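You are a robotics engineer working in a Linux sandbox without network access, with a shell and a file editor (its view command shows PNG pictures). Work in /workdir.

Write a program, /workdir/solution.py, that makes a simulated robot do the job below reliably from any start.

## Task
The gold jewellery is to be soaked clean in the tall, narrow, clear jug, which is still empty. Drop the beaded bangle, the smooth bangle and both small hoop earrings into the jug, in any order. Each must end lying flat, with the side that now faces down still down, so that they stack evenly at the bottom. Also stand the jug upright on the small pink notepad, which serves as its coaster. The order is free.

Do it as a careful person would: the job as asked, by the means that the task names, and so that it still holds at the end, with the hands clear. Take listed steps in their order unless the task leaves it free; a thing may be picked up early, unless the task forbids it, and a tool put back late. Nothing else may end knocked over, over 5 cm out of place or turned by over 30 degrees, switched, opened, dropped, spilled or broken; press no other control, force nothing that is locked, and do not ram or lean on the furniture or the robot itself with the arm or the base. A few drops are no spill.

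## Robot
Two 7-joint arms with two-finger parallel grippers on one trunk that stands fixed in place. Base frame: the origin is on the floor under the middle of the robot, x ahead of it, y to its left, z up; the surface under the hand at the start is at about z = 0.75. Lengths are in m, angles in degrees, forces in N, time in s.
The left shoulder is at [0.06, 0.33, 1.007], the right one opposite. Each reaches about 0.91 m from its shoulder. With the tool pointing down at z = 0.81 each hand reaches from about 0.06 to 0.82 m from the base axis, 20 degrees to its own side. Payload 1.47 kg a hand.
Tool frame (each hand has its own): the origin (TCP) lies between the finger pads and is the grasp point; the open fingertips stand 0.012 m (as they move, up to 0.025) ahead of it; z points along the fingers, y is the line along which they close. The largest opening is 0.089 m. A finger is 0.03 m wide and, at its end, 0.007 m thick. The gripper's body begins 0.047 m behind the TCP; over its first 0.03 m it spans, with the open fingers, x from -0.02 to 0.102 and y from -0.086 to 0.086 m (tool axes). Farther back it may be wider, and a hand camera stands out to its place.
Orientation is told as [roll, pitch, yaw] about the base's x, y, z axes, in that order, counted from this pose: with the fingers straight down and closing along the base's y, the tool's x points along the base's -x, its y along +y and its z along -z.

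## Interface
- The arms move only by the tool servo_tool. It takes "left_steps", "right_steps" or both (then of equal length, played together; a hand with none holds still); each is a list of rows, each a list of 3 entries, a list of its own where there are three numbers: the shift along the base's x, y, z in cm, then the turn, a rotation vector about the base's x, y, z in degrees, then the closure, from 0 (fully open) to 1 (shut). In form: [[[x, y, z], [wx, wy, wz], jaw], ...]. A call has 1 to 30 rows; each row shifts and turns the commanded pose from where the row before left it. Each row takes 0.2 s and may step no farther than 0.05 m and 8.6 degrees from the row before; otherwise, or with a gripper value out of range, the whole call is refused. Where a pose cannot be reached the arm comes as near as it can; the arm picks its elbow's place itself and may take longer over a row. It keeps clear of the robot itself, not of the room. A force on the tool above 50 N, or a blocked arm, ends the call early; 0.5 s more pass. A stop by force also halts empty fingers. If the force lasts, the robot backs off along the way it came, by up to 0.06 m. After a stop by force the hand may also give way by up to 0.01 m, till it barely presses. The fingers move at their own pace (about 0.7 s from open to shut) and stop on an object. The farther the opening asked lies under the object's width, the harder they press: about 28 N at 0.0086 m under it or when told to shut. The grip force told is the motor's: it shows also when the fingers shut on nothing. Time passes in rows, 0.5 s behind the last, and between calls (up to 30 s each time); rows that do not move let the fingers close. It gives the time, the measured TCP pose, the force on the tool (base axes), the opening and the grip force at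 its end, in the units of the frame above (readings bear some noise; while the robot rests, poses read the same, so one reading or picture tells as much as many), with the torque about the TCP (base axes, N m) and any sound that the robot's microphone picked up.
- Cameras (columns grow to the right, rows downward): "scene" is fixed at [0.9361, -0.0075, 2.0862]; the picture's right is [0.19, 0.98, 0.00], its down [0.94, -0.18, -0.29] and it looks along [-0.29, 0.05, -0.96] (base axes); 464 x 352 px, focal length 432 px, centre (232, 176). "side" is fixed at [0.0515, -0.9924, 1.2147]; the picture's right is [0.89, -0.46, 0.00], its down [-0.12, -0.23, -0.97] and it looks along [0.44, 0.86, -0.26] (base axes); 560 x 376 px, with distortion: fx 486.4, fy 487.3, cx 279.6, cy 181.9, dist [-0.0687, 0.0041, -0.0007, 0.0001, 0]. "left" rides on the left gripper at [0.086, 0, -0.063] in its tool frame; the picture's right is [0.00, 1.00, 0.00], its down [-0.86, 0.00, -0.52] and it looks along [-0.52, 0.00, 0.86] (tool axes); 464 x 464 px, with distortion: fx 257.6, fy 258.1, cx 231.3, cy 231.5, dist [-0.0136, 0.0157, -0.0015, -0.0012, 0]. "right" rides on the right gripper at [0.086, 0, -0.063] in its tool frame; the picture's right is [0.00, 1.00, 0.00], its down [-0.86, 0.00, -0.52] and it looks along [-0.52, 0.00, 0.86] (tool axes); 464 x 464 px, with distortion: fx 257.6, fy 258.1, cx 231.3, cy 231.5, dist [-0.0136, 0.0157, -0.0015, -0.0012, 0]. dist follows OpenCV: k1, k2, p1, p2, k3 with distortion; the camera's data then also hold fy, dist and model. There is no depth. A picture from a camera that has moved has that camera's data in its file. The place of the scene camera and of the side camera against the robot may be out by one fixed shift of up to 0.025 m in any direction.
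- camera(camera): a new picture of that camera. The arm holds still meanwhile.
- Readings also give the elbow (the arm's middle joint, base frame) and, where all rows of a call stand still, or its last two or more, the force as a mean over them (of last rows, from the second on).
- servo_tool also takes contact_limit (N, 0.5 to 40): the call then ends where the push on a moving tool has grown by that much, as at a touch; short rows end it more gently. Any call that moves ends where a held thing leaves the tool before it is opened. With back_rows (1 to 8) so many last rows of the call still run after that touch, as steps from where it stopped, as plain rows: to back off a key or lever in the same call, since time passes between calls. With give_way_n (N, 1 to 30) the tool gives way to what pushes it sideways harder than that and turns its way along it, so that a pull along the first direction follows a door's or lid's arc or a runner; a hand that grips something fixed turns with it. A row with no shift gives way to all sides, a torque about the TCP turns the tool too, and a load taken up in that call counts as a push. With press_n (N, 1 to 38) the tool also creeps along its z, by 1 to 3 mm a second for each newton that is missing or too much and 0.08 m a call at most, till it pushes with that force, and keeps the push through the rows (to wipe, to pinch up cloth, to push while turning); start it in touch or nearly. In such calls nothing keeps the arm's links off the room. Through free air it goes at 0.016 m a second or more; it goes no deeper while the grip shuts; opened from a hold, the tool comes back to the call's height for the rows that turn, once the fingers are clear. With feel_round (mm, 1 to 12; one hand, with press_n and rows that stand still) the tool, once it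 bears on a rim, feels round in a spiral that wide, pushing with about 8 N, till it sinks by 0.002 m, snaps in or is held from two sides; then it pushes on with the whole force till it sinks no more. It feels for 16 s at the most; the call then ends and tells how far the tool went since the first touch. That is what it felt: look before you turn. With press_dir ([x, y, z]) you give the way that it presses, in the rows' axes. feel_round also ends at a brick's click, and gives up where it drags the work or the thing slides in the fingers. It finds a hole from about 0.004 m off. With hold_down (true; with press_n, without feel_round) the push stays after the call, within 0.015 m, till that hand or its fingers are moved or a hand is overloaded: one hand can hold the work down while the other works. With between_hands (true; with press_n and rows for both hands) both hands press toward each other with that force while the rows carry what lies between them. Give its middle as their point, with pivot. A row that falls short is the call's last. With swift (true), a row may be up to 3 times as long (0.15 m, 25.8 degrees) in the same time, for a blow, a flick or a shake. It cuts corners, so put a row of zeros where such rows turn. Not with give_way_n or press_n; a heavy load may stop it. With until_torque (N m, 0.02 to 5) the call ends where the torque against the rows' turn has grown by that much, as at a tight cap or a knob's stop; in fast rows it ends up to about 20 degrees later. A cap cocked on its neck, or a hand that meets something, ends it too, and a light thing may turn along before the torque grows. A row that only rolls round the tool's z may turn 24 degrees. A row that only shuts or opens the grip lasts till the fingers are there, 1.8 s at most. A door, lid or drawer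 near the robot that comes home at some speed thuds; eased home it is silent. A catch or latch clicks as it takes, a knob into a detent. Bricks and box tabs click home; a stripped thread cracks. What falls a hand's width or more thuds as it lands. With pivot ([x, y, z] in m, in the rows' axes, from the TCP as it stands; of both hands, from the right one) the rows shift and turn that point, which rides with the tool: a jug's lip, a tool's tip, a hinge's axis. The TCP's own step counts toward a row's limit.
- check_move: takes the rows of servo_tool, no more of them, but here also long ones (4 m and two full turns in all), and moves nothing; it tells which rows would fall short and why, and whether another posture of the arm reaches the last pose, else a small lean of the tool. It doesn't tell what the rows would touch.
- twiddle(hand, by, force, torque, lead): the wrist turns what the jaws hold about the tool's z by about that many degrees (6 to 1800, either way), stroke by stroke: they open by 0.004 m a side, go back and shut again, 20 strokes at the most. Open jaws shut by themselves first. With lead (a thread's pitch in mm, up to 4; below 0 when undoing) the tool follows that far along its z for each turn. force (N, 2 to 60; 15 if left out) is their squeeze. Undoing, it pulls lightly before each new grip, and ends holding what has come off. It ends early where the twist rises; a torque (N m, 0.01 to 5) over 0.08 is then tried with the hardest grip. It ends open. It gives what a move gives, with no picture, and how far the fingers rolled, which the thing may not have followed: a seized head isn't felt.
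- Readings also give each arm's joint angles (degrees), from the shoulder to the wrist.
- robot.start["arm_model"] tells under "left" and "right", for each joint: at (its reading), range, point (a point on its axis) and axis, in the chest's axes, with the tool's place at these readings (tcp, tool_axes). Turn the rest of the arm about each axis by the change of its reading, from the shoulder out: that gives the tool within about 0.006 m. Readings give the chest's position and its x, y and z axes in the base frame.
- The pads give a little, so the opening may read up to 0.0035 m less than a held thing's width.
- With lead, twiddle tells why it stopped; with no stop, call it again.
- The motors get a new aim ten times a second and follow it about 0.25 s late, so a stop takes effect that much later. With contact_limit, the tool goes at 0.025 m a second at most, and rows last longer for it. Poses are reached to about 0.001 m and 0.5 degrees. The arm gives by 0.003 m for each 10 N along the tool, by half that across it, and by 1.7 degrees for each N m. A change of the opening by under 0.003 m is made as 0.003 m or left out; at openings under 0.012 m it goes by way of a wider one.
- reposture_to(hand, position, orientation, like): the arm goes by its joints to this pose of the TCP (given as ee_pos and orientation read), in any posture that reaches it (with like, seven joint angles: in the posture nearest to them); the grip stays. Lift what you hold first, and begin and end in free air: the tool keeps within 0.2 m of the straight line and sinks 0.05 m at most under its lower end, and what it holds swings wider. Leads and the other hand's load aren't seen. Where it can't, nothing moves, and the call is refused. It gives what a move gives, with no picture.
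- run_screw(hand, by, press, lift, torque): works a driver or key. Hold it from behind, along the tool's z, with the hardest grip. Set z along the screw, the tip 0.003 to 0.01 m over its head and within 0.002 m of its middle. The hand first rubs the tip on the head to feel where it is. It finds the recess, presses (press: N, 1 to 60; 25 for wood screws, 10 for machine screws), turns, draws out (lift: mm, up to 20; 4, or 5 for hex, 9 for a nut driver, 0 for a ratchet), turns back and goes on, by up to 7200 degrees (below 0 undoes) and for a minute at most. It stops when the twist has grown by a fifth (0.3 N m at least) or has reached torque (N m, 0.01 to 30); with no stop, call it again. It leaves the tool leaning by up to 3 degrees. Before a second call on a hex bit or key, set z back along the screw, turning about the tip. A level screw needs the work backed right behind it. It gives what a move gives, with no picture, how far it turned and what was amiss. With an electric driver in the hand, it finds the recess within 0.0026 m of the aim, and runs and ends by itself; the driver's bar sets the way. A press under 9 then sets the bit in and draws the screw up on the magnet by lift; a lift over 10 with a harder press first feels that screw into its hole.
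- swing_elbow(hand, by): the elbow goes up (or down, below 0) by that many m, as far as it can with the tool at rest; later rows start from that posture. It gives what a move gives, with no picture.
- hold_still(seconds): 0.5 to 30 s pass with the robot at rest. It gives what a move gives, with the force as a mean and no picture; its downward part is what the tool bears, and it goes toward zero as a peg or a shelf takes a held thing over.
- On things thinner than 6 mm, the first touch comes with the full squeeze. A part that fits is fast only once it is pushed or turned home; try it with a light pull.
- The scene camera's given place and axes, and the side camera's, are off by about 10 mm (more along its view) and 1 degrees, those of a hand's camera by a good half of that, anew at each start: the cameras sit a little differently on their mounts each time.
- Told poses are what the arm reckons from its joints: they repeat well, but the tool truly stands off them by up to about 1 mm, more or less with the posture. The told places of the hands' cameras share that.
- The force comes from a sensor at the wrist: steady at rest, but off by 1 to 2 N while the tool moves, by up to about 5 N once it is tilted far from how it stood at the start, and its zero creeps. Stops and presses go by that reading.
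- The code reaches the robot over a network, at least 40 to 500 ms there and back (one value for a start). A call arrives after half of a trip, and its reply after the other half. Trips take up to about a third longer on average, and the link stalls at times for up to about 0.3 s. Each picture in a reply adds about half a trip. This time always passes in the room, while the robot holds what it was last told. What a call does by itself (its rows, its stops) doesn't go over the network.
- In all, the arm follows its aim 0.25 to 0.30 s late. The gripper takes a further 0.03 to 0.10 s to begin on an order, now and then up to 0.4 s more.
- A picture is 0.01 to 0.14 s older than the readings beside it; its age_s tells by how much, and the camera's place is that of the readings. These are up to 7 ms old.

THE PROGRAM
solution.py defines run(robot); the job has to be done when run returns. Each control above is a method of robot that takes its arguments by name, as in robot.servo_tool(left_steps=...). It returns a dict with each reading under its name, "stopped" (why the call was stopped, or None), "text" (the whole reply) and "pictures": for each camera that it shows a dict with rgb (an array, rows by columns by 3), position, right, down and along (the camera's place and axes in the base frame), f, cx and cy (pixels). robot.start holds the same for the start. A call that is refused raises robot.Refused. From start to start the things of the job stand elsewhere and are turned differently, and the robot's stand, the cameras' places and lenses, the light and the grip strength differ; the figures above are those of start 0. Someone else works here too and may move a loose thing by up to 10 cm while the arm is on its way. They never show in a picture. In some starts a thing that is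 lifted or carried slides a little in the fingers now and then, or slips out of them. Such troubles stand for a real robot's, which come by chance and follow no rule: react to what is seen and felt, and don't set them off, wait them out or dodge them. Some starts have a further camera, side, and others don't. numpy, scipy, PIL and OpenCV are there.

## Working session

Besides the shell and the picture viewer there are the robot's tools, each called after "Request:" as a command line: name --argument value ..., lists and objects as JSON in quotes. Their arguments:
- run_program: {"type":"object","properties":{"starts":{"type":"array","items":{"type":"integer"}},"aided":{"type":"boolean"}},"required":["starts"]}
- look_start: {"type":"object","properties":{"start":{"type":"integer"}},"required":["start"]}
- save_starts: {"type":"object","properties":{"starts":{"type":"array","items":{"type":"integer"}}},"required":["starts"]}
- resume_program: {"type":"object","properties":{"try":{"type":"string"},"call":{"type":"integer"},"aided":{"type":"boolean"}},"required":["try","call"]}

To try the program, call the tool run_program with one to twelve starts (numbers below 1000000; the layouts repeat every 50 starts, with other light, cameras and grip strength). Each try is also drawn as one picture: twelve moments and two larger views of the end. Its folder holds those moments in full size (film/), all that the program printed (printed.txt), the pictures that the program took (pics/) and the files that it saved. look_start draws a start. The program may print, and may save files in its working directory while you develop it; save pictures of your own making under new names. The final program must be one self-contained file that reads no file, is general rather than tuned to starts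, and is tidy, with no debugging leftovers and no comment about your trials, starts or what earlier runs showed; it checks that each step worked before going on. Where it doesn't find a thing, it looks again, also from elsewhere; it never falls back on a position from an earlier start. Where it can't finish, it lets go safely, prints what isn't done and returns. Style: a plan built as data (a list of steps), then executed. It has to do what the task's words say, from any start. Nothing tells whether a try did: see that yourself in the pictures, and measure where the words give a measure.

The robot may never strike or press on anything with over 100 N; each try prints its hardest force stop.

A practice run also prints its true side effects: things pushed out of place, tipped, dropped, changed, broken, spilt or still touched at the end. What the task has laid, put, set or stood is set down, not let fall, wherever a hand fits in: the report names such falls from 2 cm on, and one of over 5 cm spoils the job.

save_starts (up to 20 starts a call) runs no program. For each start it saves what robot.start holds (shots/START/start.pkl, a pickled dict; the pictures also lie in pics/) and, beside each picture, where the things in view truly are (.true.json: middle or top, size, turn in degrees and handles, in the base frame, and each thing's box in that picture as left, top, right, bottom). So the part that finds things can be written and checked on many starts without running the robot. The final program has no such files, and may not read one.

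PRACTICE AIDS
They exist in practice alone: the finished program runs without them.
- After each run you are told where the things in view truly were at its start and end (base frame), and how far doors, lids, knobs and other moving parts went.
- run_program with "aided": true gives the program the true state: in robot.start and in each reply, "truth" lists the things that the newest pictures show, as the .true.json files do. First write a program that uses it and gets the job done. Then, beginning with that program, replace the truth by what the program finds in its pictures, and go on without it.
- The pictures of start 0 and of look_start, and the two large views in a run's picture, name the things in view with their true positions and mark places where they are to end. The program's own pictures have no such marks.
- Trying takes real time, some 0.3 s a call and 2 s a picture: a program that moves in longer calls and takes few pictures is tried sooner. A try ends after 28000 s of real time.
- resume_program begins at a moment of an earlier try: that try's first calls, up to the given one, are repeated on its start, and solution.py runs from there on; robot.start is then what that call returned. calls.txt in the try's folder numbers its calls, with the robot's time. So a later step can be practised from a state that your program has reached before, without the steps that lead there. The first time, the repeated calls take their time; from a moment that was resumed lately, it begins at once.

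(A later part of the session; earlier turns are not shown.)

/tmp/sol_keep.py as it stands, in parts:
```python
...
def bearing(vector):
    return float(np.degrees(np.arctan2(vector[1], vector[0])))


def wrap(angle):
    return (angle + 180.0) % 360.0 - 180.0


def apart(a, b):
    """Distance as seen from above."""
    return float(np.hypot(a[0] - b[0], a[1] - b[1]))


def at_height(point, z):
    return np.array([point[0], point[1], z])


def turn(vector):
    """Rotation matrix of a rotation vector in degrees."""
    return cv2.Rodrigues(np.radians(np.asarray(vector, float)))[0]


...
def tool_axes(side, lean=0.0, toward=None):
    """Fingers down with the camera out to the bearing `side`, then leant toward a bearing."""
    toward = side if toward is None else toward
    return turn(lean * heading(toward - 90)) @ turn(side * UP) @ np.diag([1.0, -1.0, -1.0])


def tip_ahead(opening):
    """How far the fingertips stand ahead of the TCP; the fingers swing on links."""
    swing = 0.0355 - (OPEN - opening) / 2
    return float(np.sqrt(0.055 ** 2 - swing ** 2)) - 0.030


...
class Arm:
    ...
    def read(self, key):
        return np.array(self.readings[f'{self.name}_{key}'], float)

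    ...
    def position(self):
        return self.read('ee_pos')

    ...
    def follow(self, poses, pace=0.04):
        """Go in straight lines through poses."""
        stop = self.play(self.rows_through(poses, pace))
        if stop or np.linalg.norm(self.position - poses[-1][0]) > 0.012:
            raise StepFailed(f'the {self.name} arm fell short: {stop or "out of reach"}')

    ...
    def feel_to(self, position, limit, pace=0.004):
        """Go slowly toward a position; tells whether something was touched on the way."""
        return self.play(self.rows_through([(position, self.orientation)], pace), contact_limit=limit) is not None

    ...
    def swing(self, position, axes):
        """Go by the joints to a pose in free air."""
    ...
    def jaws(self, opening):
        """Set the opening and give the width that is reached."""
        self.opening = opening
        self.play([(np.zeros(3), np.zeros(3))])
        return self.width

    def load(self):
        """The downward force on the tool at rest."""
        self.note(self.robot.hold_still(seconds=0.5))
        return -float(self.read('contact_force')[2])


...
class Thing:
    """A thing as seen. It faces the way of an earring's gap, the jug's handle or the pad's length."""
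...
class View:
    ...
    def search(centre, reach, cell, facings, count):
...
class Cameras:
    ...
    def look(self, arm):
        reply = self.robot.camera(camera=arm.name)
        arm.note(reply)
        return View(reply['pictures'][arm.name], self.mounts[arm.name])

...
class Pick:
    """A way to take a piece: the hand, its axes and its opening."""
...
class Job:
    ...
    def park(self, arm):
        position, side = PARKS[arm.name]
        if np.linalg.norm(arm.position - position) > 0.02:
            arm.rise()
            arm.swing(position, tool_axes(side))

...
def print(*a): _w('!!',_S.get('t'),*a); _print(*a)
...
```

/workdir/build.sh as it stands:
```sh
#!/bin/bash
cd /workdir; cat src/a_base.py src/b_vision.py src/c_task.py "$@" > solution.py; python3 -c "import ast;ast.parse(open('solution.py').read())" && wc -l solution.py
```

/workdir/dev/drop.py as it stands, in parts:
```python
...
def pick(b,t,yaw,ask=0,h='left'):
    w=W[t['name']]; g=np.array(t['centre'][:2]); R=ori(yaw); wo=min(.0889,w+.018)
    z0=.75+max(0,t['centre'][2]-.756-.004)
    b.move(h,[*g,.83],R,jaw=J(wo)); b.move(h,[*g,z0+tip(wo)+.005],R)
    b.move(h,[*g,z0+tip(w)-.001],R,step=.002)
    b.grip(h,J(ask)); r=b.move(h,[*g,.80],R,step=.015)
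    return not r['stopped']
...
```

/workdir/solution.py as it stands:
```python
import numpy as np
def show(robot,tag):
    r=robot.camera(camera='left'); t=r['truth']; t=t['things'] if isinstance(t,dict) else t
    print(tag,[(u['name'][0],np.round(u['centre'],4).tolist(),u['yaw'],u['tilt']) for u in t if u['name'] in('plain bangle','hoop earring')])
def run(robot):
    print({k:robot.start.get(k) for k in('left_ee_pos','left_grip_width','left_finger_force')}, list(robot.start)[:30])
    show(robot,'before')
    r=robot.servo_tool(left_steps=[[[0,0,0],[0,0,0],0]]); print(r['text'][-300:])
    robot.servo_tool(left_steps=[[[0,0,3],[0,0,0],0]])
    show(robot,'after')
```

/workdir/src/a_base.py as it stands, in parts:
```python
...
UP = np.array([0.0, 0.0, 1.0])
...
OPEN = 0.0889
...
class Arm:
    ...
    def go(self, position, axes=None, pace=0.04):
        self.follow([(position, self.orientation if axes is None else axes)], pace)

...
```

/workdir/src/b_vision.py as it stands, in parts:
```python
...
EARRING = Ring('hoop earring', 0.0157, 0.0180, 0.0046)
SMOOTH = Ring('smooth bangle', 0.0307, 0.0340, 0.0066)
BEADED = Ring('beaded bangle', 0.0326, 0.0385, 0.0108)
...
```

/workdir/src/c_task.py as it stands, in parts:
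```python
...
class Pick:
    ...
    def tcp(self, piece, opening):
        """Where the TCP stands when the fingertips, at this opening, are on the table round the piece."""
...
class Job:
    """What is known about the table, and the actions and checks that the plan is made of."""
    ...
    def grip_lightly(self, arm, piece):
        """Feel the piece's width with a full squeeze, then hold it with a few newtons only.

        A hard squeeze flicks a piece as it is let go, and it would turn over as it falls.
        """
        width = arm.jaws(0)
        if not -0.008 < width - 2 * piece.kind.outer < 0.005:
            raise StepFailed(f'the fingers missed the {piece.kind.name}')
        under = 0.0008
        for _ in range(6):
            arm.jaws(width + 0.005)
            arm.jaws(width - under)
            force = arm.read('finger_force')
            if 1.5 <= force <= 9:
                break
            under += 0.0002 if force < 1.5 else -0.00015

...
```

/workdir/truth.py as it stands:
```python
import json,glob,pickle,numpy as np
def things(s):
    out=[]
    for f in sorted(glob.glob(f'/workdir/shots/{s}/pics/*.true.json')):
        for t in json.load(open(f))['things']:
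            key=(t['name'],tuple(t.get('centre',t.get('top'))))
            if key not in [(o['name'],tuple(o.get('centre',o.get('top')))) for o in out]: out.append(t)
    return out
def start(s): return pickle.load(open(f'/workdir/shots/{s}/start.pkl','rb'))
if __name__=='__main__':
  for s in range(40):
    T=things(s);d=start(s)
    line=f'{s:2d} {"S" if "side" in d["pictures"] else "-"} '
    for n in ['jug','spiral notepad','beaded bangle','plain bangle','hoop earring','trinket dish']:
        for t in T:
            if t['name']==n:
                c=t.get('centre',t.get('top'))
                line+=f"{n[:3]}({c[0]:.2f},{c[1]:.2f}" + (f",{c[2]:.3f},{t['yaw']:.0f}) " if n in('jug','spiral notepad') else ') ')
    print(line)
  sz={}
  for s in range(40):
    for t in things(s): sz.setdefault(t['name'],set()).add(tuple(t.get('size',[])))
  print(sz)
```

Request:
resume_program --try "031_start17" --call 96 --aided true

```text
start 17: the program ran to its end; ended at 159 s after 4 calls; force stops 0; side effects: none; picture: runs/032_start17/film.png
truly, at the start (base frame, m): beaded bangle middle [0.622, 0.325, 0.755], turned 0.0 degrees; jug top [0.445, 0.077, 0.758], turned -137.0 degrees; plain bangle middle [0.536, 0.218, 0.753], turned 174.0 degrees; hoop earring middle [0.627, 0.245, 0.752], turned -64.0 degrees; hoop earring middle [0.534, 0.325, 0.752], turned 110.0 degrees; water jug middle [0.427, 0.061, 0.855], turned -137.0 degrees; spiral notepad middle [0.831, 0.12, 0.754], turned 176.0 degrees; trinket dish middle [0.643, 0.415, 0.759], turned 0.0 degrees; notebook cover middle [0.49, -0.423, 0.757], turned to 0.0 degrees (shut 178.0, open 0.0); scented candle middle [0.768, 0.297, 0.806], turned -40.0 degrees
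truly, at the end (base frame, m): beaded bangle middle [0.622, 0.325, 0.755], turned 0.0 degrees; jug top [0.53, -0.034, 0.758], turned -126.0 degrees; plain bangle middle [0.533, -0.024, 0.765], turned 175.0 degrees; hoop earring middle [0.54, -0.054, 0.76], turned -55.0 degrees; hoop earring middle [0.521, -0.013, 0.76], turned 120.0 degrees; water jug middle [0.516, -0.053, 0.855], turned -126.0 degrees; spiral notepad middle [0.831, 0.12, 0.754], turned 176.0 degrees; ribbon marker middle [0.355, -0.496, 0.733]; green pen middle [0.513, -0.514, 0.763], turned -1.0 degrees; notebook cover middle [0.49, -0.423, 0.757], turned to 0.0 degrees (shut 178.0, open 0.0); open notebook middle [0.49, -0.575, 0.755], turned 0.0 degrees
truly, parts that move: notebook cover turns from 178 (shut) to 0 (open) degrees: 0 at the start, 0 to 0 on the way, 0 at the end
{'left_ee_pos': [0.5317, -0.0348, 0.9811], 'left_grip_width': 0.067, 'left_finger_force': 0.9} ['stopped', 'text', 'time', 'left_ee_pos', 'left_orientation', 'left_contact_force', 'left_mean force', 'left_ft_torque', 'left_grip_width', 'left_finger_force', 'left_joint angles', 'left_elbow', 'right_ee_pos', 'right_orientation', 'right_contact_force', 'right_mean force', 'right_ft_torque', 'right_grip_width', 'right_finger_force', 'right_joint angles', 'right_elbow', "left joints allow a turn about the tool's z of", 'chest position', 'chest axes', 'truth', 'pictures', 'arm_model']
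before [('p', [0.532, -0.034, 0.965], 176.0, 0), ('h', [0.54, -0.054, 0.76], -55.0, 0), ('h', [0.521, -0.013, 0.76], 120.0, 0)]
ht_finger_force: 0.0
right_joint angles: [-26.0, -26.6, -0.9, 112.1, -0.4, 94.6, -6.6]
right_elbow: [-0.0161, -0.294, 1.292]
left joints allow a turn about the tool's z of: [210.0, -160.0]
chest position: [-0.0, 0.0, 1.0069]
chest axes: [[1.0, 0.0, 0.0], [0.0, 1.0, 0.0], [0.0, 0.0, 1.0]]
heard: thud
after [('p', [0.533, -0.024, 0.765], 175.0, 0), ('h', [0.54, -0.054, 0.76], -55.0, 0), ('h', [0.521, -0.013, 0.76], 120.0, 0)]
```

```bash
cd /workdir; cat > dev/x_drop.py <<'E'

# ---- experiment: repeated drops on the bare table
def _T(robot,arm,name,near):
    r=robot.camera(camera='left'); t=r['truth']; t=t['things'] if isinstance(t,dict) else t
    c=[u for u in t if u['name']==name]
    return min(c,key=lambda u:apart(u['centre'],near)) if c else None
def run(robot):
    job=Job(robot); arm=job.left; job.park(job.right)
    t=robot.start['truth']; t=t['things'] if isinstance(t,dict) else t
    import random; rnd=random.Random(int(robot.start['left_ee_pos'][0]*1e4))
    kind,name=rnd.choice([(SMOOTH,'plain bangle')])
    u=[x for x in t if x['name']==name][0]; spot=np.array([.50,.02,0]); out=[]
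    p=Thing(kind,np.array(u['centre']))
    for k in range(15):
        axes=tool_axes(rnd.uniform(-60,0)); pick=Pick(0,arm,axes,min(OPEN,2*kind.outer+.012)); g=pick.tcp(p,pick.opening)
        if k==0: arm.swing(at_height(g,1.0),axes)
        arm.opening=pick.opening; arm.go(g+.03*UP,axes,pace=.048); u=_T(robot,arm,name,p.centre); p.centre=np.array(u['centre']); g=pick.tcp(p,pick.opening); t0=u['tilt']
        arm.go(g+.005*UP,axes,pace=.02); arm.feel_to(g-.006*UP,3,.002)
        growth=tip_ahead(2*kind.outer-.002)-tip_ahead(pick.opening); arm.go(arm.position+UP*(growth-.0007),axes)
        v='ABCD'[k%4]
        w=arm.jaws(0); under={'A':.0008,'B':.0008,'C':.002,'D':.0008}[v]
        for _ in range(3):
            arm.jaws(w+.005); arm.jaws(w-under)
            if (1.5 if v!='C' else 4)<=arm.read('finger_force')<=10: break
            if arm.read('finger_force')<4: under+=.0002
        try:
            arm.go(arm.position+.016*UP,axes,pace=.008); arm.follow([(at_height(arm.position,.982),axes),(at_height(spot,.982),axes)],.045)
        except StepFailed:
            out.append('slip'); u=_T(robot,arm,name,spot)
            if not u: break
            p.centre=np.array(u['centre']); continue
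        if v=='D': arm.load(); arm.load()
        b=_T(robot,arm,name,spot); F=float(arm.read('finger_force')); w=arm.width; below=arm.position[2]-b['centre'][2]
        arm.jaws(w+.006 if v=='B' else OPEN)
        a=_T(robot,arm,name,spot)
        if not a: break
        d=(np.array(a['centre'])-b['centre'])@axes*1000
        out.append(f"{v} w{w*1000:.1f} F{F:.1f} e{(tip_ahead(w)-below)*1000:.1f} t{min(b['tilt'],180-b['tilt'])} d{d[0]:.0f},{d[1]:.0f} y{wrap(a['yaw']-b['yaw']):.0f}{' FLIP' if abs(a['tilt']-b['tilt'])>90 else ''}")
        p.centre=np.array(a['centre']); open('out.txt','w').write('\n'.join(out)+'\n')
E
./build.sh dev/x_drop.py; python3 - <<'E'
import numpy as np
from truth import things
for s in range(40):
    T=things(s); sp=np.array([.5,.02])
    d=[(round(float(np.linalg.norm(np.array(t['centre'][:2])-sp)),2)) for t in T if t['name'] in('water jug',)]
    e=min(float(np.linalg.norm(np.array(t['centre'][:2])-sp)) for t in T if t['name'] in('hoop earring','beaded bangle','spiral notepad'))
    b=[t['centre'][:2] for t in T if t['name']=='plain bangle']
    if d[0]>.21 and e>.11: print(s,d,round(e,2),b)
E
```

```text
1193 solution.py
0 [0.22] 0.14 [[0.425, 0.279]]
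3 [0.25] 0.16 [[0.455, 0.276]]
18 [0.29] 0.15 [[0.453, 0.191]]
```

Request:
run_program --starts '[50,53,100,103,68,118]' --aided true

```text
start 50: the program crashed; ended at 226 s after 167 calls; force stops 0; side effects: none; picture: runs/033_start50/film.png
truly, at the start (base frame, m): beaded bangle middle [0.637, 0.208, 0.755], turned -100.0 degrees; jug top [0.65, -0.118, 0.758], turned 5.0 degrees; plain bangle middle [0.425, 0.279, 0.753], turned -108.0 degrees; hoop earring middle [0.507, 0.309, 0.752], turned 4.0 degrees; hoop earring middle [0.416, 0.135, 0.752], turned -126.0 degrees; water jug middle [0.674, -0.116, 0.855], turned 5.0 degrees; spiral notepad middle [0.914, -0.126, 0.754], turned 98.0 degrees; trinket dish middle [0.643, 0.365, 0.759], turned 0.0 degrees; scented candle middle [0.768, 0.247, 0.806], turned -40.0 degrees; scented candle middle [0.812, 0.342, 0.806], turned 0.0 degrees
truly, at the end (base frame, m): 
truly, parts that move: notebook cover turns from 178 (shut) to 0 (open) degrees: 0 at the start, 0 to 0 on the way, 0 at the end
Traceback (most recent call last):
  File "solution.py", line 1187, in run
    b=_T(robot,arm,name,spot); F=float(arm.read('finger_force')); w=arm.width; below=arm.position[2]-b['centre'][2]
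                                                                                                     ~^^^^^^^^^^
TypeError: 'NoneType' object is not subscriptable

start 53: the program ran to its end; ended at 267 s after 224 calls; force stops 0; side effects: none; picture: runs/033_start53/film.png
truly, at the start (base frame, m): beaded bangle middle [0.643, 0.194, 0.755], turned -79.0 degrees; jug top [0.603, -0.183, 0.758], turned -61.0 degrees; plain bangle middle [0.455, 0.276, 0.753], turned -67.0 degrees; hoop earring middle [0.64, 0.279, 0.752], turned 3.0 degrees; hoop earring middle [0.651, 0.077, 0.752], turned -30.0 degrees; water jug middle [0.615, -0.204, 0.855], turned -61.0 degrees; spiral notepad middle [0.891, -0.147, 0.754], turned 12.0 degrees; trinket dish middle [0.693, 0.365, 0.759], turned 0.0 degrees; notebook cover middle [0.54, -0.473, 0.757], turned to 0.0 degrees (shut 178.0, open 0.0)
truly, at the end (base frame, m): beaded bangle middle [0.643, 0.194, 0.755], turned -79.0 degrees; jug top [0.603, -0.183, 0.758], turned -61.0 degrees; plain bangle middle [0.5, 0.019, 0.753], turned -77.0 degrees; hoop earring middle [0.64, 0.279, 0.752], turned 3.0 degrees; hoop earring middle [0.651, 0.077, 0.752], turned -30.0 degrees; water jug middle [0.615, -0.204, 0.855], turned -61.0 degrees; spiral notepad middle [0.891, -0.147, 0.754], turned 12.0 degrees; ribbon marker middle [0.405, -0.546, 0.733]; scented candle middle [0.818, 0.247, 0.806], turned -40.0 degrees; notebook cover middle [0.54, -0.473, 0.757], turned to 0.0 degrees (shut 178.0, open 0.0); green pen middle [0.563, -0.564, 0.763], turned -1.0 degrees
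truly, parts that move: notebook cover turns from 178 (shut) to 0 (open) degrees: 0 at the start, 0 to 0 on the way, 0 at the end

start 100: the program ran to its end; ended at 235 s after 224 calls; force stops 0; side effects: none; picture: runs/033_start100/film.png
truly, at the start (base frame, m): beaded bangle middle [0.637, 0.208, 0.755], turned -100.0 degrees; jug top [0.65, -0.118, 0.758], turned 5.0 degrees; plain bangle middle [0.425, 0.279, 0.753], turned -108.0 degrees; hoop earring middle [0.507, 0.309, 0.752], turned 4.0 degrees; hoop earring middle [0.416, 0.135, 0.752], turned -126.0 degrees; water jug middle [0.674, -0.116, 0.855], turned 5.0 degrees; spiral notepad middle [0.914, -0.126, 0.754], turned 98.0 degrees; trinket dish middle [0.643, 0.365, 0.759], turned 0.0 degrees; notebook cover middle [0.49, -0.473, 0.757], turned to 0.0 degrees (shut 178.0, open 0.0)
truly, at the end (base frame, m): beaded bangle middle [0.637, 0.208, 0.755], turned -100.0 degrees; jug top [0.65, -0.118, 0.758], turned 5.0 degrees; plain bangle middle [0.475, 0.016, 0.753], turned -133.0 degrees; hoop earring middle [0.507, 0.309, 0.752], turned 4.0 degrees; hoop earring middle [0.416, 0.135, 0.752], turned -126.0 degrees; water jug middle [0.674, -0.116, 0.855], turned 5.0 degrees; spiral notepad middle [0.914, -0.126, 0.754], turned 98.0 degrees; scented candle middle [0.768, 0.247, 0.806], turned -40.0 degrees; notebook cover middle [0.49, -0.473, 0.757], turned to 0.0 degrees (shut 178.0, open 0.0); ribbon marker middle [0.355, -0.546, 0.733]; green pen middle [0.513, -0.564, 0.763], turned -1.0 degrees; trinket dish middle [0.643, 0.365, 0.759], turned 0.0 degrees; open notebook middle [0.49, -0.625, 0.755], turned 0.0 degrees
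truly, parts that move: notebook cover turns from 178 (shut) to 0 (open) degrees: 0 at the start, 0 to 0 on the way, 0 at the end

start 103: the program ran to its end; ended at 234 s after 225 calls; force stops 0; side effects: none; picture: runs/033_start103/film.png
truly, at the start (base frame, m): beaded bangle middle [0.643, 0.194, 0.755], turned -79.0 degrees; jug top [0.603, -0.183, 0.758], turned -61.0 degrees; plain bangle middle [0.455, 0.276, 0.753], turned -67.0 degrees; hoop earring middle [0.64, 0.279, 0.752], turned 3.0 degrees; hoop earring middle [0.651, 0.077, 0.752], turned -30.0 degrees; water jug middle [0.615, -0.204, 0.855], turned -61.0 degrees; spiral notepad middle [0.891, -0.147, 0.754], turned 12.0 degrees; trinket dish middle [0.693, 0.365, 0.759], turned 0.0 degrees
truly, at the end (base frame, m): beaded bangle middle [0.643, 0.194, 0.755], turned -79.0 degrees; jug top [0.603, -0.183, 0.758], turned -61.0 degrees; plain bangle middle [0.499, 0.021, 0.754], turned 30.0 degrees; hoop earring middle [0.64, 0.279, 0.752], turned 3.0 degrees; hoop earring middle [0.651, 0.077, 0.752], turned -30.0 degrees; water jug middle [0.615, -0.204, 0.855], turned -61.0 degrees; spiral notepad middle [0.891, -0.147, 0.754], turned 12.0 degrees; ribbon marker middle [0.405, -0.546, 0.733]; scented candle middle [0.818, 0.247, 0.806], turned -40.0 degrees; notebook cover middle [0.54, -0.473, 0.757], turned to 0.0 degrees (shut 178.0, open 0.0); green pen middle [0.563, -0.564, 0.763], turned -1.0 degrees
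truly, parts that move: notebook cover turns from 178 (shut) to 0 (open) degrees: 0 at the start, 0 to 0 on the way, 0 at the end

start 68: the program ran to its end; ended at 273 s after 228 calls; force stops 0; side effects: none; picture: runs/033_start68/film.png
truly, at the start (base frame, m): beaded bangle middle [0.672, 0.275, 0.755], turned 0.0 degrees; jug top [0.696, -0.168, 0.758], turned -93.0 degrees; plain bangle middle [0.453, 0.191, 0.753], turned -128.0 degrees; hoop earring middle [0.727, 0.25, 0.752], turned 0.0 degrees; hoop earring middle [0.572, 0.154, 0.752], turned 158.0 degrees; water jug middle [0.695, -0.192, 0.855], turned -93.0 degrees; spiral notepad middle [0.839, -0.008, 0.754], turned -166.0 degrees; notebook cover middle [0.54, -0.473, 0.757], turned to 0.0 degrees (shut 178.0, open 0.0)
truly, at the end (base frame, m): beaded bangle middle [0.672, 0.275, 0.755], turned 0.0 degrees; jug top [0.696, -0.168, 0.758], turned -93.0 degrees; plain bangle middle [0.504, 0.037, 0.753], turned 20.0 degrees; hoop earring middle [0.727, 0.25, 0.752], turned 0.0 degrees; hoop earring middle [0.572, 0.154, 0.752], turned 158.0 degrees; water jug middle [0.695, -0.192, 0.855], turned -93.0 degrees; spiral notepad middle [0.839, -0.008, 0.754], turned -166.0 degrees; ribbon marker middle [0.405, -0.546, 0.733]; scented candle middle [0.818, 0.247, 0.806], turned -40.0 degrees; notebook cover middle [0.54, -0.473, 0.757], turned to 0.0 degrees (shut 178.0, open 0.0); green pen middle [0.563, -0.564, 0.763], turned -1.0 degrees
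truly, parts that move: notebook cover turns from 178 (shut) to 0 (open) degrees: 0 at the start, 0 to 0 on the way, 0 at the end

start 118: the program ran to its end; ended at 242 s after 228 calls; force stops 0; side effects: none; picture: runs/033_start118/film.png
truly, at the start (base frame, m): beaded bangle middle [0.672, 0.275, 0.755], turned 0.0 degrees; jug top [0.696, -0.168, 0.758], turned -93.0 degrees; plain bangle middle [0.453, 0.191, 0.753], turned -128.0 degrees; hoop earring middle [0.727, 0.25, 0.752], turned 0.0 degrees; hoop earring middle [0.572, 0.154, 0.752], turned 158.0 degrees; water jug middle [0.695, -0.192, 0.855], turned -93.0 degrees; spiral notepad middle [0.839, -0.008, 0.754], turned -166.0 degrees; notebook cover middle [0.54, -0.473, 0.757], turned to 0.0 degrees (shut 178.0, open 0.0)
truly, at the end (base frame, m): beaded bangle middle [0.672, 0.275, 0.755], turned 0.0 degrees; jug top [0.696, -0.168, 0.758], turned -93.0 degrees; plain bangle middle [0.5, 0.02, 0.753], turned -163.0 degrees; hoop earring middle [0.727, 0.25, 0.752], turned 0.0 degrees; hoop earring middle [0.572, 0.154, 0.752], turned 158.0 degrees; water jug middle [0.695, -0.192, 0.855], turned -93.0 degrees; spiral notepad middle [0.839, -0.008, 0.754], turned -166.0 degrees; ribbon marker middle [0.405, -0.546, 0.733]; scented candle middle [0.818, 0.247, 0.806], turned -40.0 degrees; notebook cover middle [0.54, -0.473, 0.757], turned to 0.0 degrees (shut 178.0, open 0.0); green pen middle [0.563, -0.564, 0.763], turned -1.0 degrees
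truly, parts that move: notebook cover turns from 178 (shut) to 0 (open) degrees: 0 at the start, 0 to 0 on the way, 0 at the end
```

```bash
cd /workdir; for v in A B C D; do cat runs/033_start*/out.txt | grep "^$v" | sed 's/^. //' | sort | tr '\n' '|'; echo; echo; done; grep -c slip runs/033_start*/out.txt
```

```text
w63.2 F18.0 e2.6 t0 d11,-11 y-1|w63.2 F2.4 e2.5 t0 d-0,-1 y-4|w63.3 F1.4 e2.1 t0 d0,0 y0|w63.3 F2.0 e1.8 t1 d0,0 y5|w63.4 F2.5 e2.7 t1 d1,1 y-1|w63.4 F2.6 e2.3 t0 d0,0 y0|w64.8 F1.7 e2.0 t0 d0,0 y-4|w65.1 F1.8 e2.8 t0 d0,0 y-4|w65.1 F2.3 e3.1 t0 d0,0 y-6|w65.7 F2.2 e1.8 t0 d0,0 y-3|w66.0 F2.0 e2.4 t0 d1,-1 y4|w66.0 F2.4 e2.5 t0 d0,0 y5|w66.0 F2.4 e2.7 t0 d-0,-1 y-5|w66.6 F2.3 e2.3 t0 d0,0 y-6|w66.9 F2.0 e2.5 t0 d-0,-2 y-3|w67.0 F1.4 e2.0 t0 d-0,-1 y3|w67.3 F0.6 e2.3 t0 d3,-20 y-1|w67.3 F2.4 e2.9 t0 d0,0 y-3|w67.5 F2.6 e1.6 t1 d-0,-1 y-2|w67.5 F3.1 e3.8 t0 d-0,-1 y-1|w67.6 F2.7 e2.0 t0 d0,0 y-1|w67.9 F2.8 e3.0 t0 d2,-7 y-3|w68.1 F2.8 e2.4 t0 d-0,-1 y1|

w63.2 F2.0 e2.6 t1 d-2,17 y-6|w63.3 F2.0 e2.9 t0 d0,0 y0|w63.3 F2.2 e2.3 t0 d-66,-22 y38 FLIP|w63.3 F3.1 e2.8 t0 d21,-3 y10|w63.5 F2.0 e3.3 t0 d0,0 y-7|w64.5 F2.1 e2.2 t0 d0,0 y6|w65.1 F1.6 e3.7 t0 d1,1 y4|w65.1 F2.4 e2.6 t0 d0,0 y4|w65.5 F2.5 e2.9 t0 d0,0 y-5|w65.9 F1.8 e2.4 t0 d0,0 y-4|w65.9 F2.2 e2.6 t0 d1,-1 y7|w66.3 F2.5 e1.9 t0 d0,1 y-4|w66.7 F2.6 e2.8 t0 d-1,1 y-2|w66.8 F2.1 e3.3 t0 d0,0 y-2|w67.3 F2.2 e1.9 t0 d0,1 y-2|w67.5 F2.3 e2.4 t0 d0,0 y2|w67.5 F2.6 e2.3 t0 d5,11 y2|w67.5 F3.0 e3.1 t0 d2,-25 y-1|w67.6 F2.2 e2.9 t0 d0,0 y3|w67.8 F2.7 e2.3 t0 d0,0 y-1|w67.9 F2.6 e2.7 t0 d44,54 y7 FLIP|w68.1 F2.1 e2.1 t0 d0,0 y-1|w68.1 F2.1 e2.2 t0 d0,0 y0|

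w62.9 F16.9 e4.8 t5 d0,44 y45 FLIP|w63.2 F17.7 e4.3 t3 d0,-17 y0|w63.3 F17.8 e3.1 t0 d-0,-1 y-1|w63.3 F18.0 e1.9 t0 d-1,-1 y0|w63.3 F18.1 e1.2 t0 d-10,22 y2|w63.3 F18.4 e4.5 t3 d-1,-52 y45 FLIP|w63.3 F18.6 e2.5 t0 d-12,11 y-3|w63.3 F18.9 e1.6 t1 d0,0 y0|w63.4 F17.8 e2.1 t0 d0,0 y1|w63.4 F18.4 e2.7 t0 d-11,22 y-15|w63.4 F18.5 e2.3 t0 d0,0 y0|w64.9 F17.1 e2.8 t0 d-10,-8 y12|w66.3 F17.2 e1.4 t0 d0,0 y-10|w66.9 F17.6 e1.7 t0 d-2,16 y-14|w67.2 F17.1 e2.5 t0 d4,18 y96 FLIP|w67.2 F18.0 e2.3 t0 d1,1 y-6|w67.5 F16.2 e3.0 t0 d0,0 y4|w67.5 F17.6 e2.7 t1 d0,0 y6|w67.6 F17.0 e2.0 t0 d-3,-2 y6|w67.9 F17.0 e2.9 t1 d0,0 y2|w67.9 F17.7 e2.6 t0 d0,0 y2|w68.0 F17.2 e2.9 t0 d0,0 y2|

w63.2 F1.8 e3.3 t1 d0,1 y3|w63.3 F2.2 e2.4 t0 d-1,1 y6|w63.3 F2.5 e3.5 t0 d0,0 y4|w63.3 F4.5 e3.2 t0 d0,0 y4|w63.4 F2.7 e3.1 t0 d0,0 y2|w63.4 F6.4 e2.7 t0 d-1,7 y1|w65.9 F1.8 e2.5 t0 d-0,-1 y4|w66.0 F3.0 e2.9 t0 d1,-0 y-4|w66.7 F2.0 e2.1 t0 d0,0 y5|w67.2 F2.2 e2.0 t0 d0,0 y-2|w67.2 F2.2 e2.2 t0 d0,0 y-2|w67.3 F2.5 e2.8 t0 d0,0 y-2|w67.5 F2.4 e2.1 t0 d-1,0 y-1|w67.5 F2.6 e2.4 t0 d0,0 y-2|w67.6 F2.5 e2.6 t0 d0,0 y1|w67.6 F2.6 e2.7 t1 d-11,60 y130 FLIP|w68.1 F2.4 e1.9 t0 d0,0 y-1|

runs/033_start100/out.txt:0
runs/033_start103/out.txt:0
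runs/033_start118/out.txt:0
runs/033_start50/out.txt:0
runs/033_start53/out.txt:0
runs/033_start68/out.txt:0
```

```bash
cd /workdir; head -20 dev/mj1.py | cut -c1-200; cat runs/033_start68/out.txt; cat runs/033_start103/out.txt
```

```text
import mujoco,numpy as np
from scipy.spatial.transform import Rotation as Rot
print(mujoco.__version__)
def model(dt,solref,cone,N,mu=.6,solimp='.9 .95 .001',floor='box',condim=3):
    a=np.radians(np.linspace(37,323,N+1)); P=np.c_[np.cos(a),np.sin(a),0*a]*.0168
    g=''.join(f'<geom type="capsule" size=".0023" fromto="{" ".join(map(str,np.r_[P[i],P[i+1]]))}" mass="{.004/N}"/>' for i in range(N))
    fl='<geom type="box" size=".4 .8 .015" pos="0.1 .2 -.015"/>' if floor=='box' else '<geom type="cylinder" size=".3 .004" pos="0 0 -.004"/>'
    return mujoco.MjModel.from_xml_string(f'<mujoco><option timestep="{dt}" cone="{cone}" impratio="{10 if cone=="elliptic" else 1}" integrator="implicitfast"/><default><geom solref="{solref}" solimp=
def drop(m,h,w=0,tilt=0,rng=np.random):
    d=mujoco.MjData(m); d.qpos[2]=h+.0023+rng.uniform(-.002,.002); q=Rot.from_euler('xyz',[rng.normal()*.3,tilt+rng.normal()*.3,0],degrees=True).as_quat(); d.qpos[3:]=q[[3,0,1,2]]; d.qvel[4]=w
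    mujoco.mj_step(m,d,int(1.5/m.opt.timestep)); z=Rot.from_quat(d.qpos[[4,5,6,3]]).as_matrix()[2,2]
    return f"({d.qpos[0]*1000:.0f},{d.qpos[1]*1000:.0f})"+('F' if z<0 else '')
if __name__=='__main__':
  for dt,sr in [(.002,'.004 1'),(.002,'.01 1'),(.001,'.004 1'),(.004,'.008 1')]:
    for cone in ['elliptic','pyramidal']:
        m=model(dt,sr,cone,6)
        print(dt,sr,cone)
        for w in [0,-5,-15,-25,15]:
            print('  w',w,' | '.join(' '.join(drop(m,h,w) for k in range(3)) for h in [.07,.165,.49]))
A w63.2 F2.4 e2.5 t0 d-0,-1 y-4
B w63.2 F2.0 e2.6 t1 d-2,17 y-6
C w67.9 F17.0 e2.9 t1 d0,0 y2
D w67.6 F2.6 e2.7 t1 d-11,60 y130 FLIP
A w67.9 F2.8 e3.0 t0 d2,-7 y-3
B w66.7 F2.6 e2.8 t0 d-1,1 y-2
C w67.6 F17.0 e2.0 t0 d-3,-2 y6
D w63.2 F1.8 e3.3 t1 d0,1 y3
A w66.0 F2.0 e2.4 t0 d1,-1 y4
B w67.9 F2.6 e2.7 t0 d44,54 y7 FLIP
C w67.9 F17.7 e2.6 t0 d0,0 y2
D w66.7 F2.0 e2.1 t0 d0,0 y5
A w63.2 F18.0 e2.6 t0 d11,-11 y-1
B w65.1 F1.6 e3.7 t0 d1,1 y4
C w63.2 F17.7 e4.3 t3 d0,-17 y0
A w68.1 F2.8 e2.4 t0 d-0,-1 y1
B w63.3 F2.0 e2.9 t0 d0,0 y0
C w67.2 F17.1 e2.5 t0 d4,18 y96 FLIP
D w67.2 F2.2 e2.2 t0 d0,0 y-2
A w67.6 F2.7 e2.0 t0 d0,0 y-1
B w67.6 F2.2 e2.9 t0 d0,0 y3
C w63.3 F18.0 e1.9 t0 d-1,-1 y0
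D w67.6 F2.5 e2.6 t0 d0,0 y1
A w65.1 F2.3 e3.1 t0 d0,0 y-6
B w65.5 F2.5 e2.9 t0 d0,0 y-5
C w64.9 F17.1 e2.8 t0 d-10,-8 y12
D w66.0 F3.0 e2.9 t0 d1,-0 y-4
A w66.0 F2.4 e2.5 t0 d0,0 y5
B w63.3 F3.1 e2.8 t0 d21,-3 y10
C w67.2 F18.0 e2.3 t0 d1,1 y-6
```

```bash
cd /workdir; cat > dev/mj3.py <<'E'
import mujoco,numpy as np,sys
from scipy.spatial.transform import Rotation as Rot
def model(dt,solref,mass=.015,mu=1.,condim=4,noslip=0,solimp='.95 .99 .001',imp=10):
    a=np.radians(np.arange(9)*45); P=np.c_[np.cos(a),np.sin(a),0*a]*.0307
    g=''.join(f'<geom type="capsule" size=".0033" fromto="{" ".join(map(str,np.r_[P[i],P[i+1]]))}" mass="{mass/8}"/>' for i in range(8))
    f=''.join(f'<body pos="0 {s*.036} .2095"><joint name="j{k}" type="slide" axis="0 {s*.9} .44" armature="2" damping="100"/><geom type="box" size=".015 .002 .0095" mass=".05" friction="{mu} .01" condim="{condim}" priority="1" solref="{solref}" solimp="{solimp}"/></body>' for k,s in enumerate((1,-1)))
    return mujoco.MjModel.from_xml_string(f'<mujoco><option timestep="{dt}" cone="elliptic" impratio="{imp}" noslip_iterations="{noslip}" integrator="implicitfast"/><default><geom solref="{solref}" friction=".6"/></default><worldbody><geom type="box" size=".4 .8 .015" pos="0 0 -.015"/>{f}<body><freejoint/>{g}</body></worldbody><equality><joint joint1="j0" joint2="j1" solref=".005 1"/></equality><actuator><position joint="j0" kp="6000"/><position joint="j1" kp="6000"/></actuator></mujoco>')
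def trial(m,yaw,F,rng):
    d=mujoco.MjData(m); half=.0307*np.cos(np.radians(yaw))+.0033; q0=(half-.034)/.9; d.qpos[:2]=q0
    d.qpos[2:5]=[rng.normal()*.001,0,.2+.44*q0+rng.uniform(.002,.003)]; q=Rot.from_euler('zxy',[yaw,rng.normal()*.3,rng.normal()*.5],degrees=True).as_quat(); d.qpos[5:]=q[[3,0,1,2]]
    dt=m.opt.timestep; c=q0-F/6000*.9; d.ctrl[:]=c; m.opt.gravity[2]=0; mujoco.mj_step(m,d,int(.1/dt)); m.opt.gravity[2]=-9.81; mujoco.mj_step(m,d,int(.2/dt)); w=None
    for i in range(int(.9/dt)):
        d.ctrl[:]=c+min(.01,.07*i*dt); mujoco.mj_step(m,d)
        if w is None and d.qpos[4]<.1: w=d.qvel[5:7].copy()
    z=Rot.from_quat(d.qpos[[6,7,8,5]]).as_matrix()[2,2]
    return f"{np.linalg.norm(w) if w is not None else -1:.1f}/{np.hypot(*d.qpos[2:4])*1000:.0f}"+('F' if z<0 else '')
rng=np.random.default_rng(0)
for dt,sr,ns in [(.002,'.004 1',0),(.002,'.004 1',3),(.001,'.004 1',0),(.004,'.008 1',0)]:
    m=model(dt,sr,noslip=ns); print(dt,sr,ns)
    for F in (2,18):
        print('  F',F,' | '.join(f'{yaw}: '+' '.join(trial(m,yaw,F,rng) for k in range(6)) for yaw in (3,15,22.5)))
E
python3 dev/mj3.py
```

```text
0.002 .004 1 0
  F 2 3: 0.0/0 0.0/0 0.0/1 0.0/3 0.0/0 0.0/0 | 15: 0.0/1 0.0/1 0.0/0 0.0/0 0.0/1 0.0/1 | 22.5: 0.0/2 0.0/0 0.0/0 0.0/1 0.0/1 0.0/1
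  F 18 3: 0.0/1 0.0/0 0.0/0 0.0/1 0.0/0 0.0/0 | 15: 0.0/0 0.0/0 0.0/1 0.0/2 0.0/0 0.0/2 | 22.5: 0.0/0 0.0/0 0.0/1 0.0/1 0.0/2 0.0/0
0.002 .004 1 3
  F 2 3: 0.0/0 0.0/1 0.0/1 0.0/0 0.0/0 0.0/2 | 15: 0.0/2 0.0/1 0.0/2 0.0/0 0.0/0 0.0/0 | 22.5: 0.0/2 0.0/1 0.0/1 0.0/1 0.0/1 0.0/0
  F 18 3: 0.0/0 0.0/1 0.0/0 0.0/1 0.0/0 0.0/2 | 15: 0.0/3 0.0/1 0.0/1 0.0/0 0.0/1 0.0/1 | 22.5: 0.0/1 0.0/1 0.0/2 0.0/1 0.0/1 0.0/1
0.001 .004 1 0
  F 2 3: 0.1/1 0.1/1 0.0/1 0.1/1 0.1/1 0.0/0 | 15: 0.0/0 0.0/1 0.0/1 0.0/0 0.0/1 0.0/0 | 22.5: 0.1/1 0.2/0 0.2/1 0.1/0 0.2/2 0.2/0
  F 18 3: 0.0/0 0.0/1 0.0/1 0.0/1 0.0/1 0.0/1 | 15: 0.0/1 0.0/1 0.0/1 0.0/0 0.0/2 0.0/0 | 22.5: 0.0/1 0.0/0 0.0/0 0.0/0 0.0/2 0.0/1
0.004 .008 1 0
  F 2 3: 0.0/1 0.0/2 0.0/1 0.0/0 0.0/1 0.0/1 | 15: 0.0/0 0.0/0 0.0/1 0.0/1 0.0/1 0.0/2 | 22.5: 0.0/0 0.0/4 0.0/1 0.0/1 0.0/1 0.0/1
  F 18 3: 0.0/1 0.0/2 0.0/0 0.0/0 0.0/1 0.0/2 | 15: 0.0/1 0.0/2 0.0/1 0.0/1 0.0/1 0.0/1 | 22.5: 0.0/0 0.0/1 0.0/1 0.0/1 0.0/0 0.0/1
```

```bash
cd /workdir; cat > dev/x_drop.py <<'E'

# ---- experiment: repeated drops on the bare table
VARIANTS='AIJS'; COUNT=56; KIND=(SMOOTH,'plain bangle')
def _get(r,name,near):
    t=r['truth']; t=t['things'] if isinstance(t,dict) else t
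    c=[u for u in t if u['name']==name]
    return min(c,key=lambda u:apart(u['centre'],near)) if c else None
def run(robot):
    job=Job(robot); arm=job.left; job.park(job.right)
    import random; rnd=random.Random(int(robot.start['left_ee_pos'][0]*1e4))
    kind,name=KIND; spot=np.array([.50,.02,0]); out=[]
    p=Thing(kind,np.array(_get(robot.start,name,spot)['centre']))
    T=lambda:_get(arm.readings,name,spot)
    arm.swing(at_height(p.centre,1.0),tool_axes(-30)); job.cameras.look(arm)
    for k in range(COUNT):
        v=VARIANTS[k%len(VARIANTS)]; inside=v in 'IJ'; u=T(); p.centre=np.array(u['centre'])
        axes=tool_axes(rnd.uniform(-60,0)); pick=Pick(0,arm,axes,.012 if inside else min(OPEN,2*kind.outer+.012)); g=pick.tcp(p,pick.opening)
        arm.opening=pick.opening; arm.follow([(g+.03*UP,axes),(g+.003*UP,axes)],pace=.045); arm.feel_to(g-.006*UP,3,.002)
        if inside:
            arm.go(arm.position+UP*.0007,axes); w=arm.jaws(.045)
            if v=='J':
                under=.0008
                for _ in range(3):
                    arm.jaws(w-.005); arm.jaws(w+under)
                    if 1.5<=abs(arm.read('finger_force'))<=10: break
                    if abs(arm.read('finger_force'))<4: under+=.0002
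        else:
            growth=tip_ahead(2*kind.outer-.002)-tip_ahead(pick.opening); arm.go(arm.position+UP*(growth-.0007),axes)
            w=arm.jaws(0); under=.0008
            if v=='S':
                for _ in range(3):
                    if .0645<w<.0671: break
                    arm.jaws(w+.008); axes=turn((12 if w<.065 else 14)*UP)@axes; arm.go(arm.position,axes); w=arm.jaws(0)
            for _ in range(4):
                arm.jaws(w+.005); arm.jaws(w-under)
                if 1.8<=arm.read('finger_force')<=4: break
                under+=.00015 if arm.read('finger_force')<4 else -.0001
        try:
            arm.follow([(arm.position+.016*UP,axes),(at_height(spot,.982),axes)],.045)
        except StepFailed:
            out.append(v+' slip'); arm.load(); continue
        b=T(); F=float(arm.read('finger_force')); w=arm.width; below=arm.position[2]-b['centre'][2]
        arm.jaws(.012 if inside else OPEN); a=T()
        d=(np.array(a['centre'])-b['centre'])@axes*1000
        out.append(f"{v} w{w*1000:.1f} F{F:.1f} e{(tip_ahead(w)-below)*1000:.0f} t{min(b['tilt'],180-b['tilt'])} d{d[0]:.0f},{d[1]:.0f} y{wrap(a['yaw']-b['yaw']):.0f}{' FLIP' if abs(a['tilt']-b['tilt'])>90 else ''}{' LOST' if d[2]<150 else ''}")
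        open('out.txt','w').write('\n'.join(out)+'\n')
E
./build.sh dev/x_drop.py; cat > dev/xs.py <<'E'
import sys,glob,re,collections
D=collections.defaultdict(list)
for r in sys.argv[1:]:
    for f in glob.glob(f'runs/{r}_start*/out.txt'):
        for l in open(f): D[l[0]].append(l[2:].strip())
for v,L in sorted(D.items()):
    def big(l):
        m=re.search(r'd(-?\d+),(-?\d+)',l); return not m or 'LOST' in l or 'FLIP' in l or (int(m[1])**2+int(m[2])**2)>12
    bad=[l for l in L if big(l)]; good=[l for l in L if not big(l)]
    print(v,len(bad),'of',len(L),'|'.join(sorted(bad)),'\n   good:',' '.join(sorted(re.sub(r'w(\S+) F(\S+) .*',r'\1/\2',l) for l in good)))
E
```

```text
1200 solution.py
```

Request:
run_program --starts '[68,103]' --aided true

```text
start 68: the program crashed; ended at 104 s after 70 calls; force stops 0; side effects: none; picture: runs/034_start68/film.png
truly, at the start (base frame, m): beaded bangle middle [0.672, 0.275, 0.755], turned 0.0 degrees; jug top [0.696, -0.168, 0.758], turned -93.0 degrees; plain bangle middle [0.453, 0.191, 0.753], turned -128.0 degrees; hoop earring middle [0.727, 0.25, 0.752], turned 0.0 degrees; hoop earring middle [0.572, 0.154, 0.752], turned 158.0 degrees; water jug middle [0.695, -0.192, 0.855], turned -93.0 degrees; spiral notepad middle [0.839, -0.008, 0.754], turned -166.0 degrees; notebook cover middle [0.54, -0.473, 0.757], turned to 0.0 degrees (shut 178.0, open 0.0)
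truly, at the end (base frame, m): 
truly, parts that move: notebook cover turns from 178 (shut) to 0 (open) degrees: 0 at the start, 0 to 0 on the way, 0 at the end
Traceback (most recent call last):
  File "solution.py", line 1196, in run
    b=T(); F=float(arm.read('finger_force')); w=arm.width; below=arm.position[2]-b['centre'][2]
                                                                                 ~^^^^^^^^^^
TypeError: 'NoneType' object is not subscriptable

start 103: the program ran to its end; ended at 721 s after 550 calls; force stops 0; side effects: none; picture: runs/034_start103/film.png
truly, at the start (base frame, m): beaded bangle middle [0.643, 0.194, 0.755], turned -79.0 degrees; jug top [0.603, -0.183, 0.758], turned -61.0 degrees; plain bangle middle [0.455, 0.276, 0.753], turned -67.0 degrees; hoop earring middle [0.64, 0.279, 0.752], turned 3.0 degrees; hoop earring middle [0.651, 0.077, 0.752], turned -30.0 degrees; water jug middle [0.615, -0.204, 0.855], turned -61.0 degrees; spiral notepad middle [0.891, -0.147, 0.754], turned 12.0 degrees; trinket dish middle [0.693, 0.365, 0.759], turned 0.0 degrees
truly, at the end (base frame, m): beaded bangle middle [0.643, 0.194, 0.755], turned -79.0 degrees; jug top [0.603, -0.183, 0.758], turned -61.0 degrees; plain bangle middle [0.499, 0.021, 0.754], turned -167.0 degrees; hoop earring middle [0.64, 0.279, 0.752], turned 3.0 degrees; hoop earring middle [0.651, 0.077, 0.752], turned -30.0 degrees; water jug middle [0.615, -0.204, 0.855], turned -61.0 degrees; spiral notepad middle [0.891, -0.147, 0.754], turned 12.0 degrees; ribbon marker middle [0.405, -0.546, 0.733]; scented candle middle [0.818, 0.247, 0.806], turned -40.0 degrees; notebook cover middle [0.54, -0.473, 0.757], turned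 to 0.0 degrees (shut 178.0, open 0.0); green pen middle [0.563, -0.564, 0.763], turned -1.0 degrees
truly, parts that move: notebook cover turns from 178 (shut) to 0 (open) degrees: 0 at the start, 0 to 0 on the way, 0 at the end
```

```bash
cd /workdir; python3 dev/xs.py 034
```

```text
A 4 of 16 w63.3 F2.5 e3 t0 d14,19 y3|w63.3 F3.0 e3 t0 d-23,-30 y-14|w66.0 F0.1 e-208 t0 d0,0 y0 LOST|w67.6 F2.7 e2 t1 d4,0 y7 
   good: 63.3/2.6 64.8/2.7 65.5/2.2 65.5/2.2 66.0/2.0 66.7/2.5 67.2/2.9 67.6/2.6 67.6/2.6 67.9/2.2 68.1/2.1 68.1/2.3
I 15 of 16 w44.3 F0.1 e-204 t0 d0,0 y0 LOST|w44.4 F0.0 e-204 t0 d0,0 y0 LOST|w44.9 F0.1 e-205 t0 d0,0 y0 LOST|w45.3 F0.1 e2 t1 d-36,16 y-137 FLIP|w45.5 F0.0 e3 t0 d-1,30 y-2|w45.5 F0.1 e2 t1 d22,11 y-31 FLIP|w46.0 F0.0 e3 t1 d22,49 y-136 FLIP|w46.5 F0.0 e3 t4 d22,-10 y-99 FLIP|w46.5 F0.1 e2 t1 d-71,-12 y-38 FLIP|w46.5 F0.1 e2 t2 d-75,-4 y-45|w46.5 F0.1 e2 t4 d11,-22 y-39 FLIP|w46.5 F0.1 e3 t0 d9,10 y2|w46.5 F0.1 e3 t1 d25,-16 y-149 FLIP|w46.5 F0.1 e4 t1 d-5,-12 y134 FLIP|w46.7 F0.1 e3 t2 d30,37 y-40 FLIP 
   good: 45.5/0.2
J 15 of 15 w46.5 F0.2 e-202 t0 d0,0 y0 LOST|w46.7 F0.0 e-202 t0 d0,0 y0 LOST|w46.7 F0.0 e-203 t0 d0,0 y0 LOST|w46.7 F0.0 e-204 t0 d0,0 y0 LOST|w46.7 F0.1 e-204 t0 d0,0 y0 LOST|w46.7 F0.1 e-205 t0 d0,0 y0 LOST|w47.1 F0.0 e-202 t0 d0,0 y0 LOST|w47.1 F0.0 e-202 t0 d0,0 y0 LOST|w47.1 F0.0 e-206 t0 d0,0 y0 LOST|w47.1 F0.1 e-202 t0 d0,0 y0 LOST|w47.1 F0.1 e-202 t0 d0,0 y0 LOST|w47.6 F0.0 e-202 t0 d0,0 y0 LOST|w47.6 F0.0 e-203 t0 d0,0 y0 LOST|w47.6 F0.2 e-203 t0 d0,0 y0 LOST|w48.1 F0.0 e-203 t0 d0,0 y0 LOST 
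   good: 
S 2 of 15 slip|w66.0 F0.1 e-209 t0 d0,0 y0 LOST 
   good: 64.9/2.3 65.1/1.8 65.1/2.5 65.5/1.3 65.5/1.9 65.5/2.1 65.5/2.4 65.5/3.2 65.7/1.9 66.0/2.5 66.7/1.9 66.7/2.1 66.7/3.0
```

```bash
cd /workdir; python3 - <<'E'
p='dev/x_drop.py'; s=open(p).read()
s=s.replace("VARIANTS='AIJS'; COUNT=56; KIND=(SMOOTH,'plain bangle')","COUNT=48")
s=s.replace("    kind,name=KIND; spot","    pad=_get(robot.start,'spiral notepad',[0,0])['centre']; KIND=(BEADED,'beaded bangle') if pad[0]<.90 else (EARRING,'hoop earring'); VARIANTS='B' if KIND[0] is BEADED else 'E'\n    kind,name=KIND; spot")
s=s.replace("    T=lambda:_get(arm.readings,name,spot)\n","""    def T():
        u=_get(arm.readings,name,spot)
        if u is None or (k and apart(u['centre'],spot)>.12):
            arm.go(np.array([.45,.02,1.15]),tool_axes(0,25)); job.cameras.look(arm); u=_get(arm.readings,name,spot)
        return u
""")
s=s.replace("job.cameras.look(arm)\n    for k","job.cameras.look(arm); k=0\n    for k")
s=s.replace("axes=tool_axes(rnd.uniform(-60,0));","axes=tool_axes(rnd.uniform(-100,60));")
s=s.replace("        arm.jaws(.012 if inside else OPEN); a=T()","        if k==0: job.cameras.look(arm)\n        arm.jaws(.012 if inside else OPEN); a=T()")
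s=s.replace("        b=T(); F=","        if k==0: job.cameras.look(arm)\n        b=T(); F=").replace("        if k==0: job.cameras.look(arm)\n        arm.jaws(.012","        arm.jaws(.012")
s=s.replace("F{F:.1f} e{","F{F:.1f} g{wrap(b['yaw']-bearing(axes[:,0])):.0f} e{")
s=s.replace("for _ in range(4):","for _ in range(6):")
s=s.replace("arm.follow([(g+.03*UP,axes),(g+.003*UP,axes)],pace=.045);","arm.swing(at_height(g,.95),axes); arm.follow([(g+.03*UP,axes),(g+.003*UP,axes)],pace=.045);")
open(p,'w').write(s)
p='dev/xs.py'; s=open(p).read()
s=s.replace("re.sub(r'w(\\S+) F(\\S+) .*',r'\\1/\\2',l)","re.sub(r'w(\\S+) F(\\S+) (g\\S+)?.*',r'\\1\\3' if v=='E' else r'\\1',l)")
open(p,'w').write(s)
E
./build.sh dev/x_drop.py
```

```text
1206 solution.py
```

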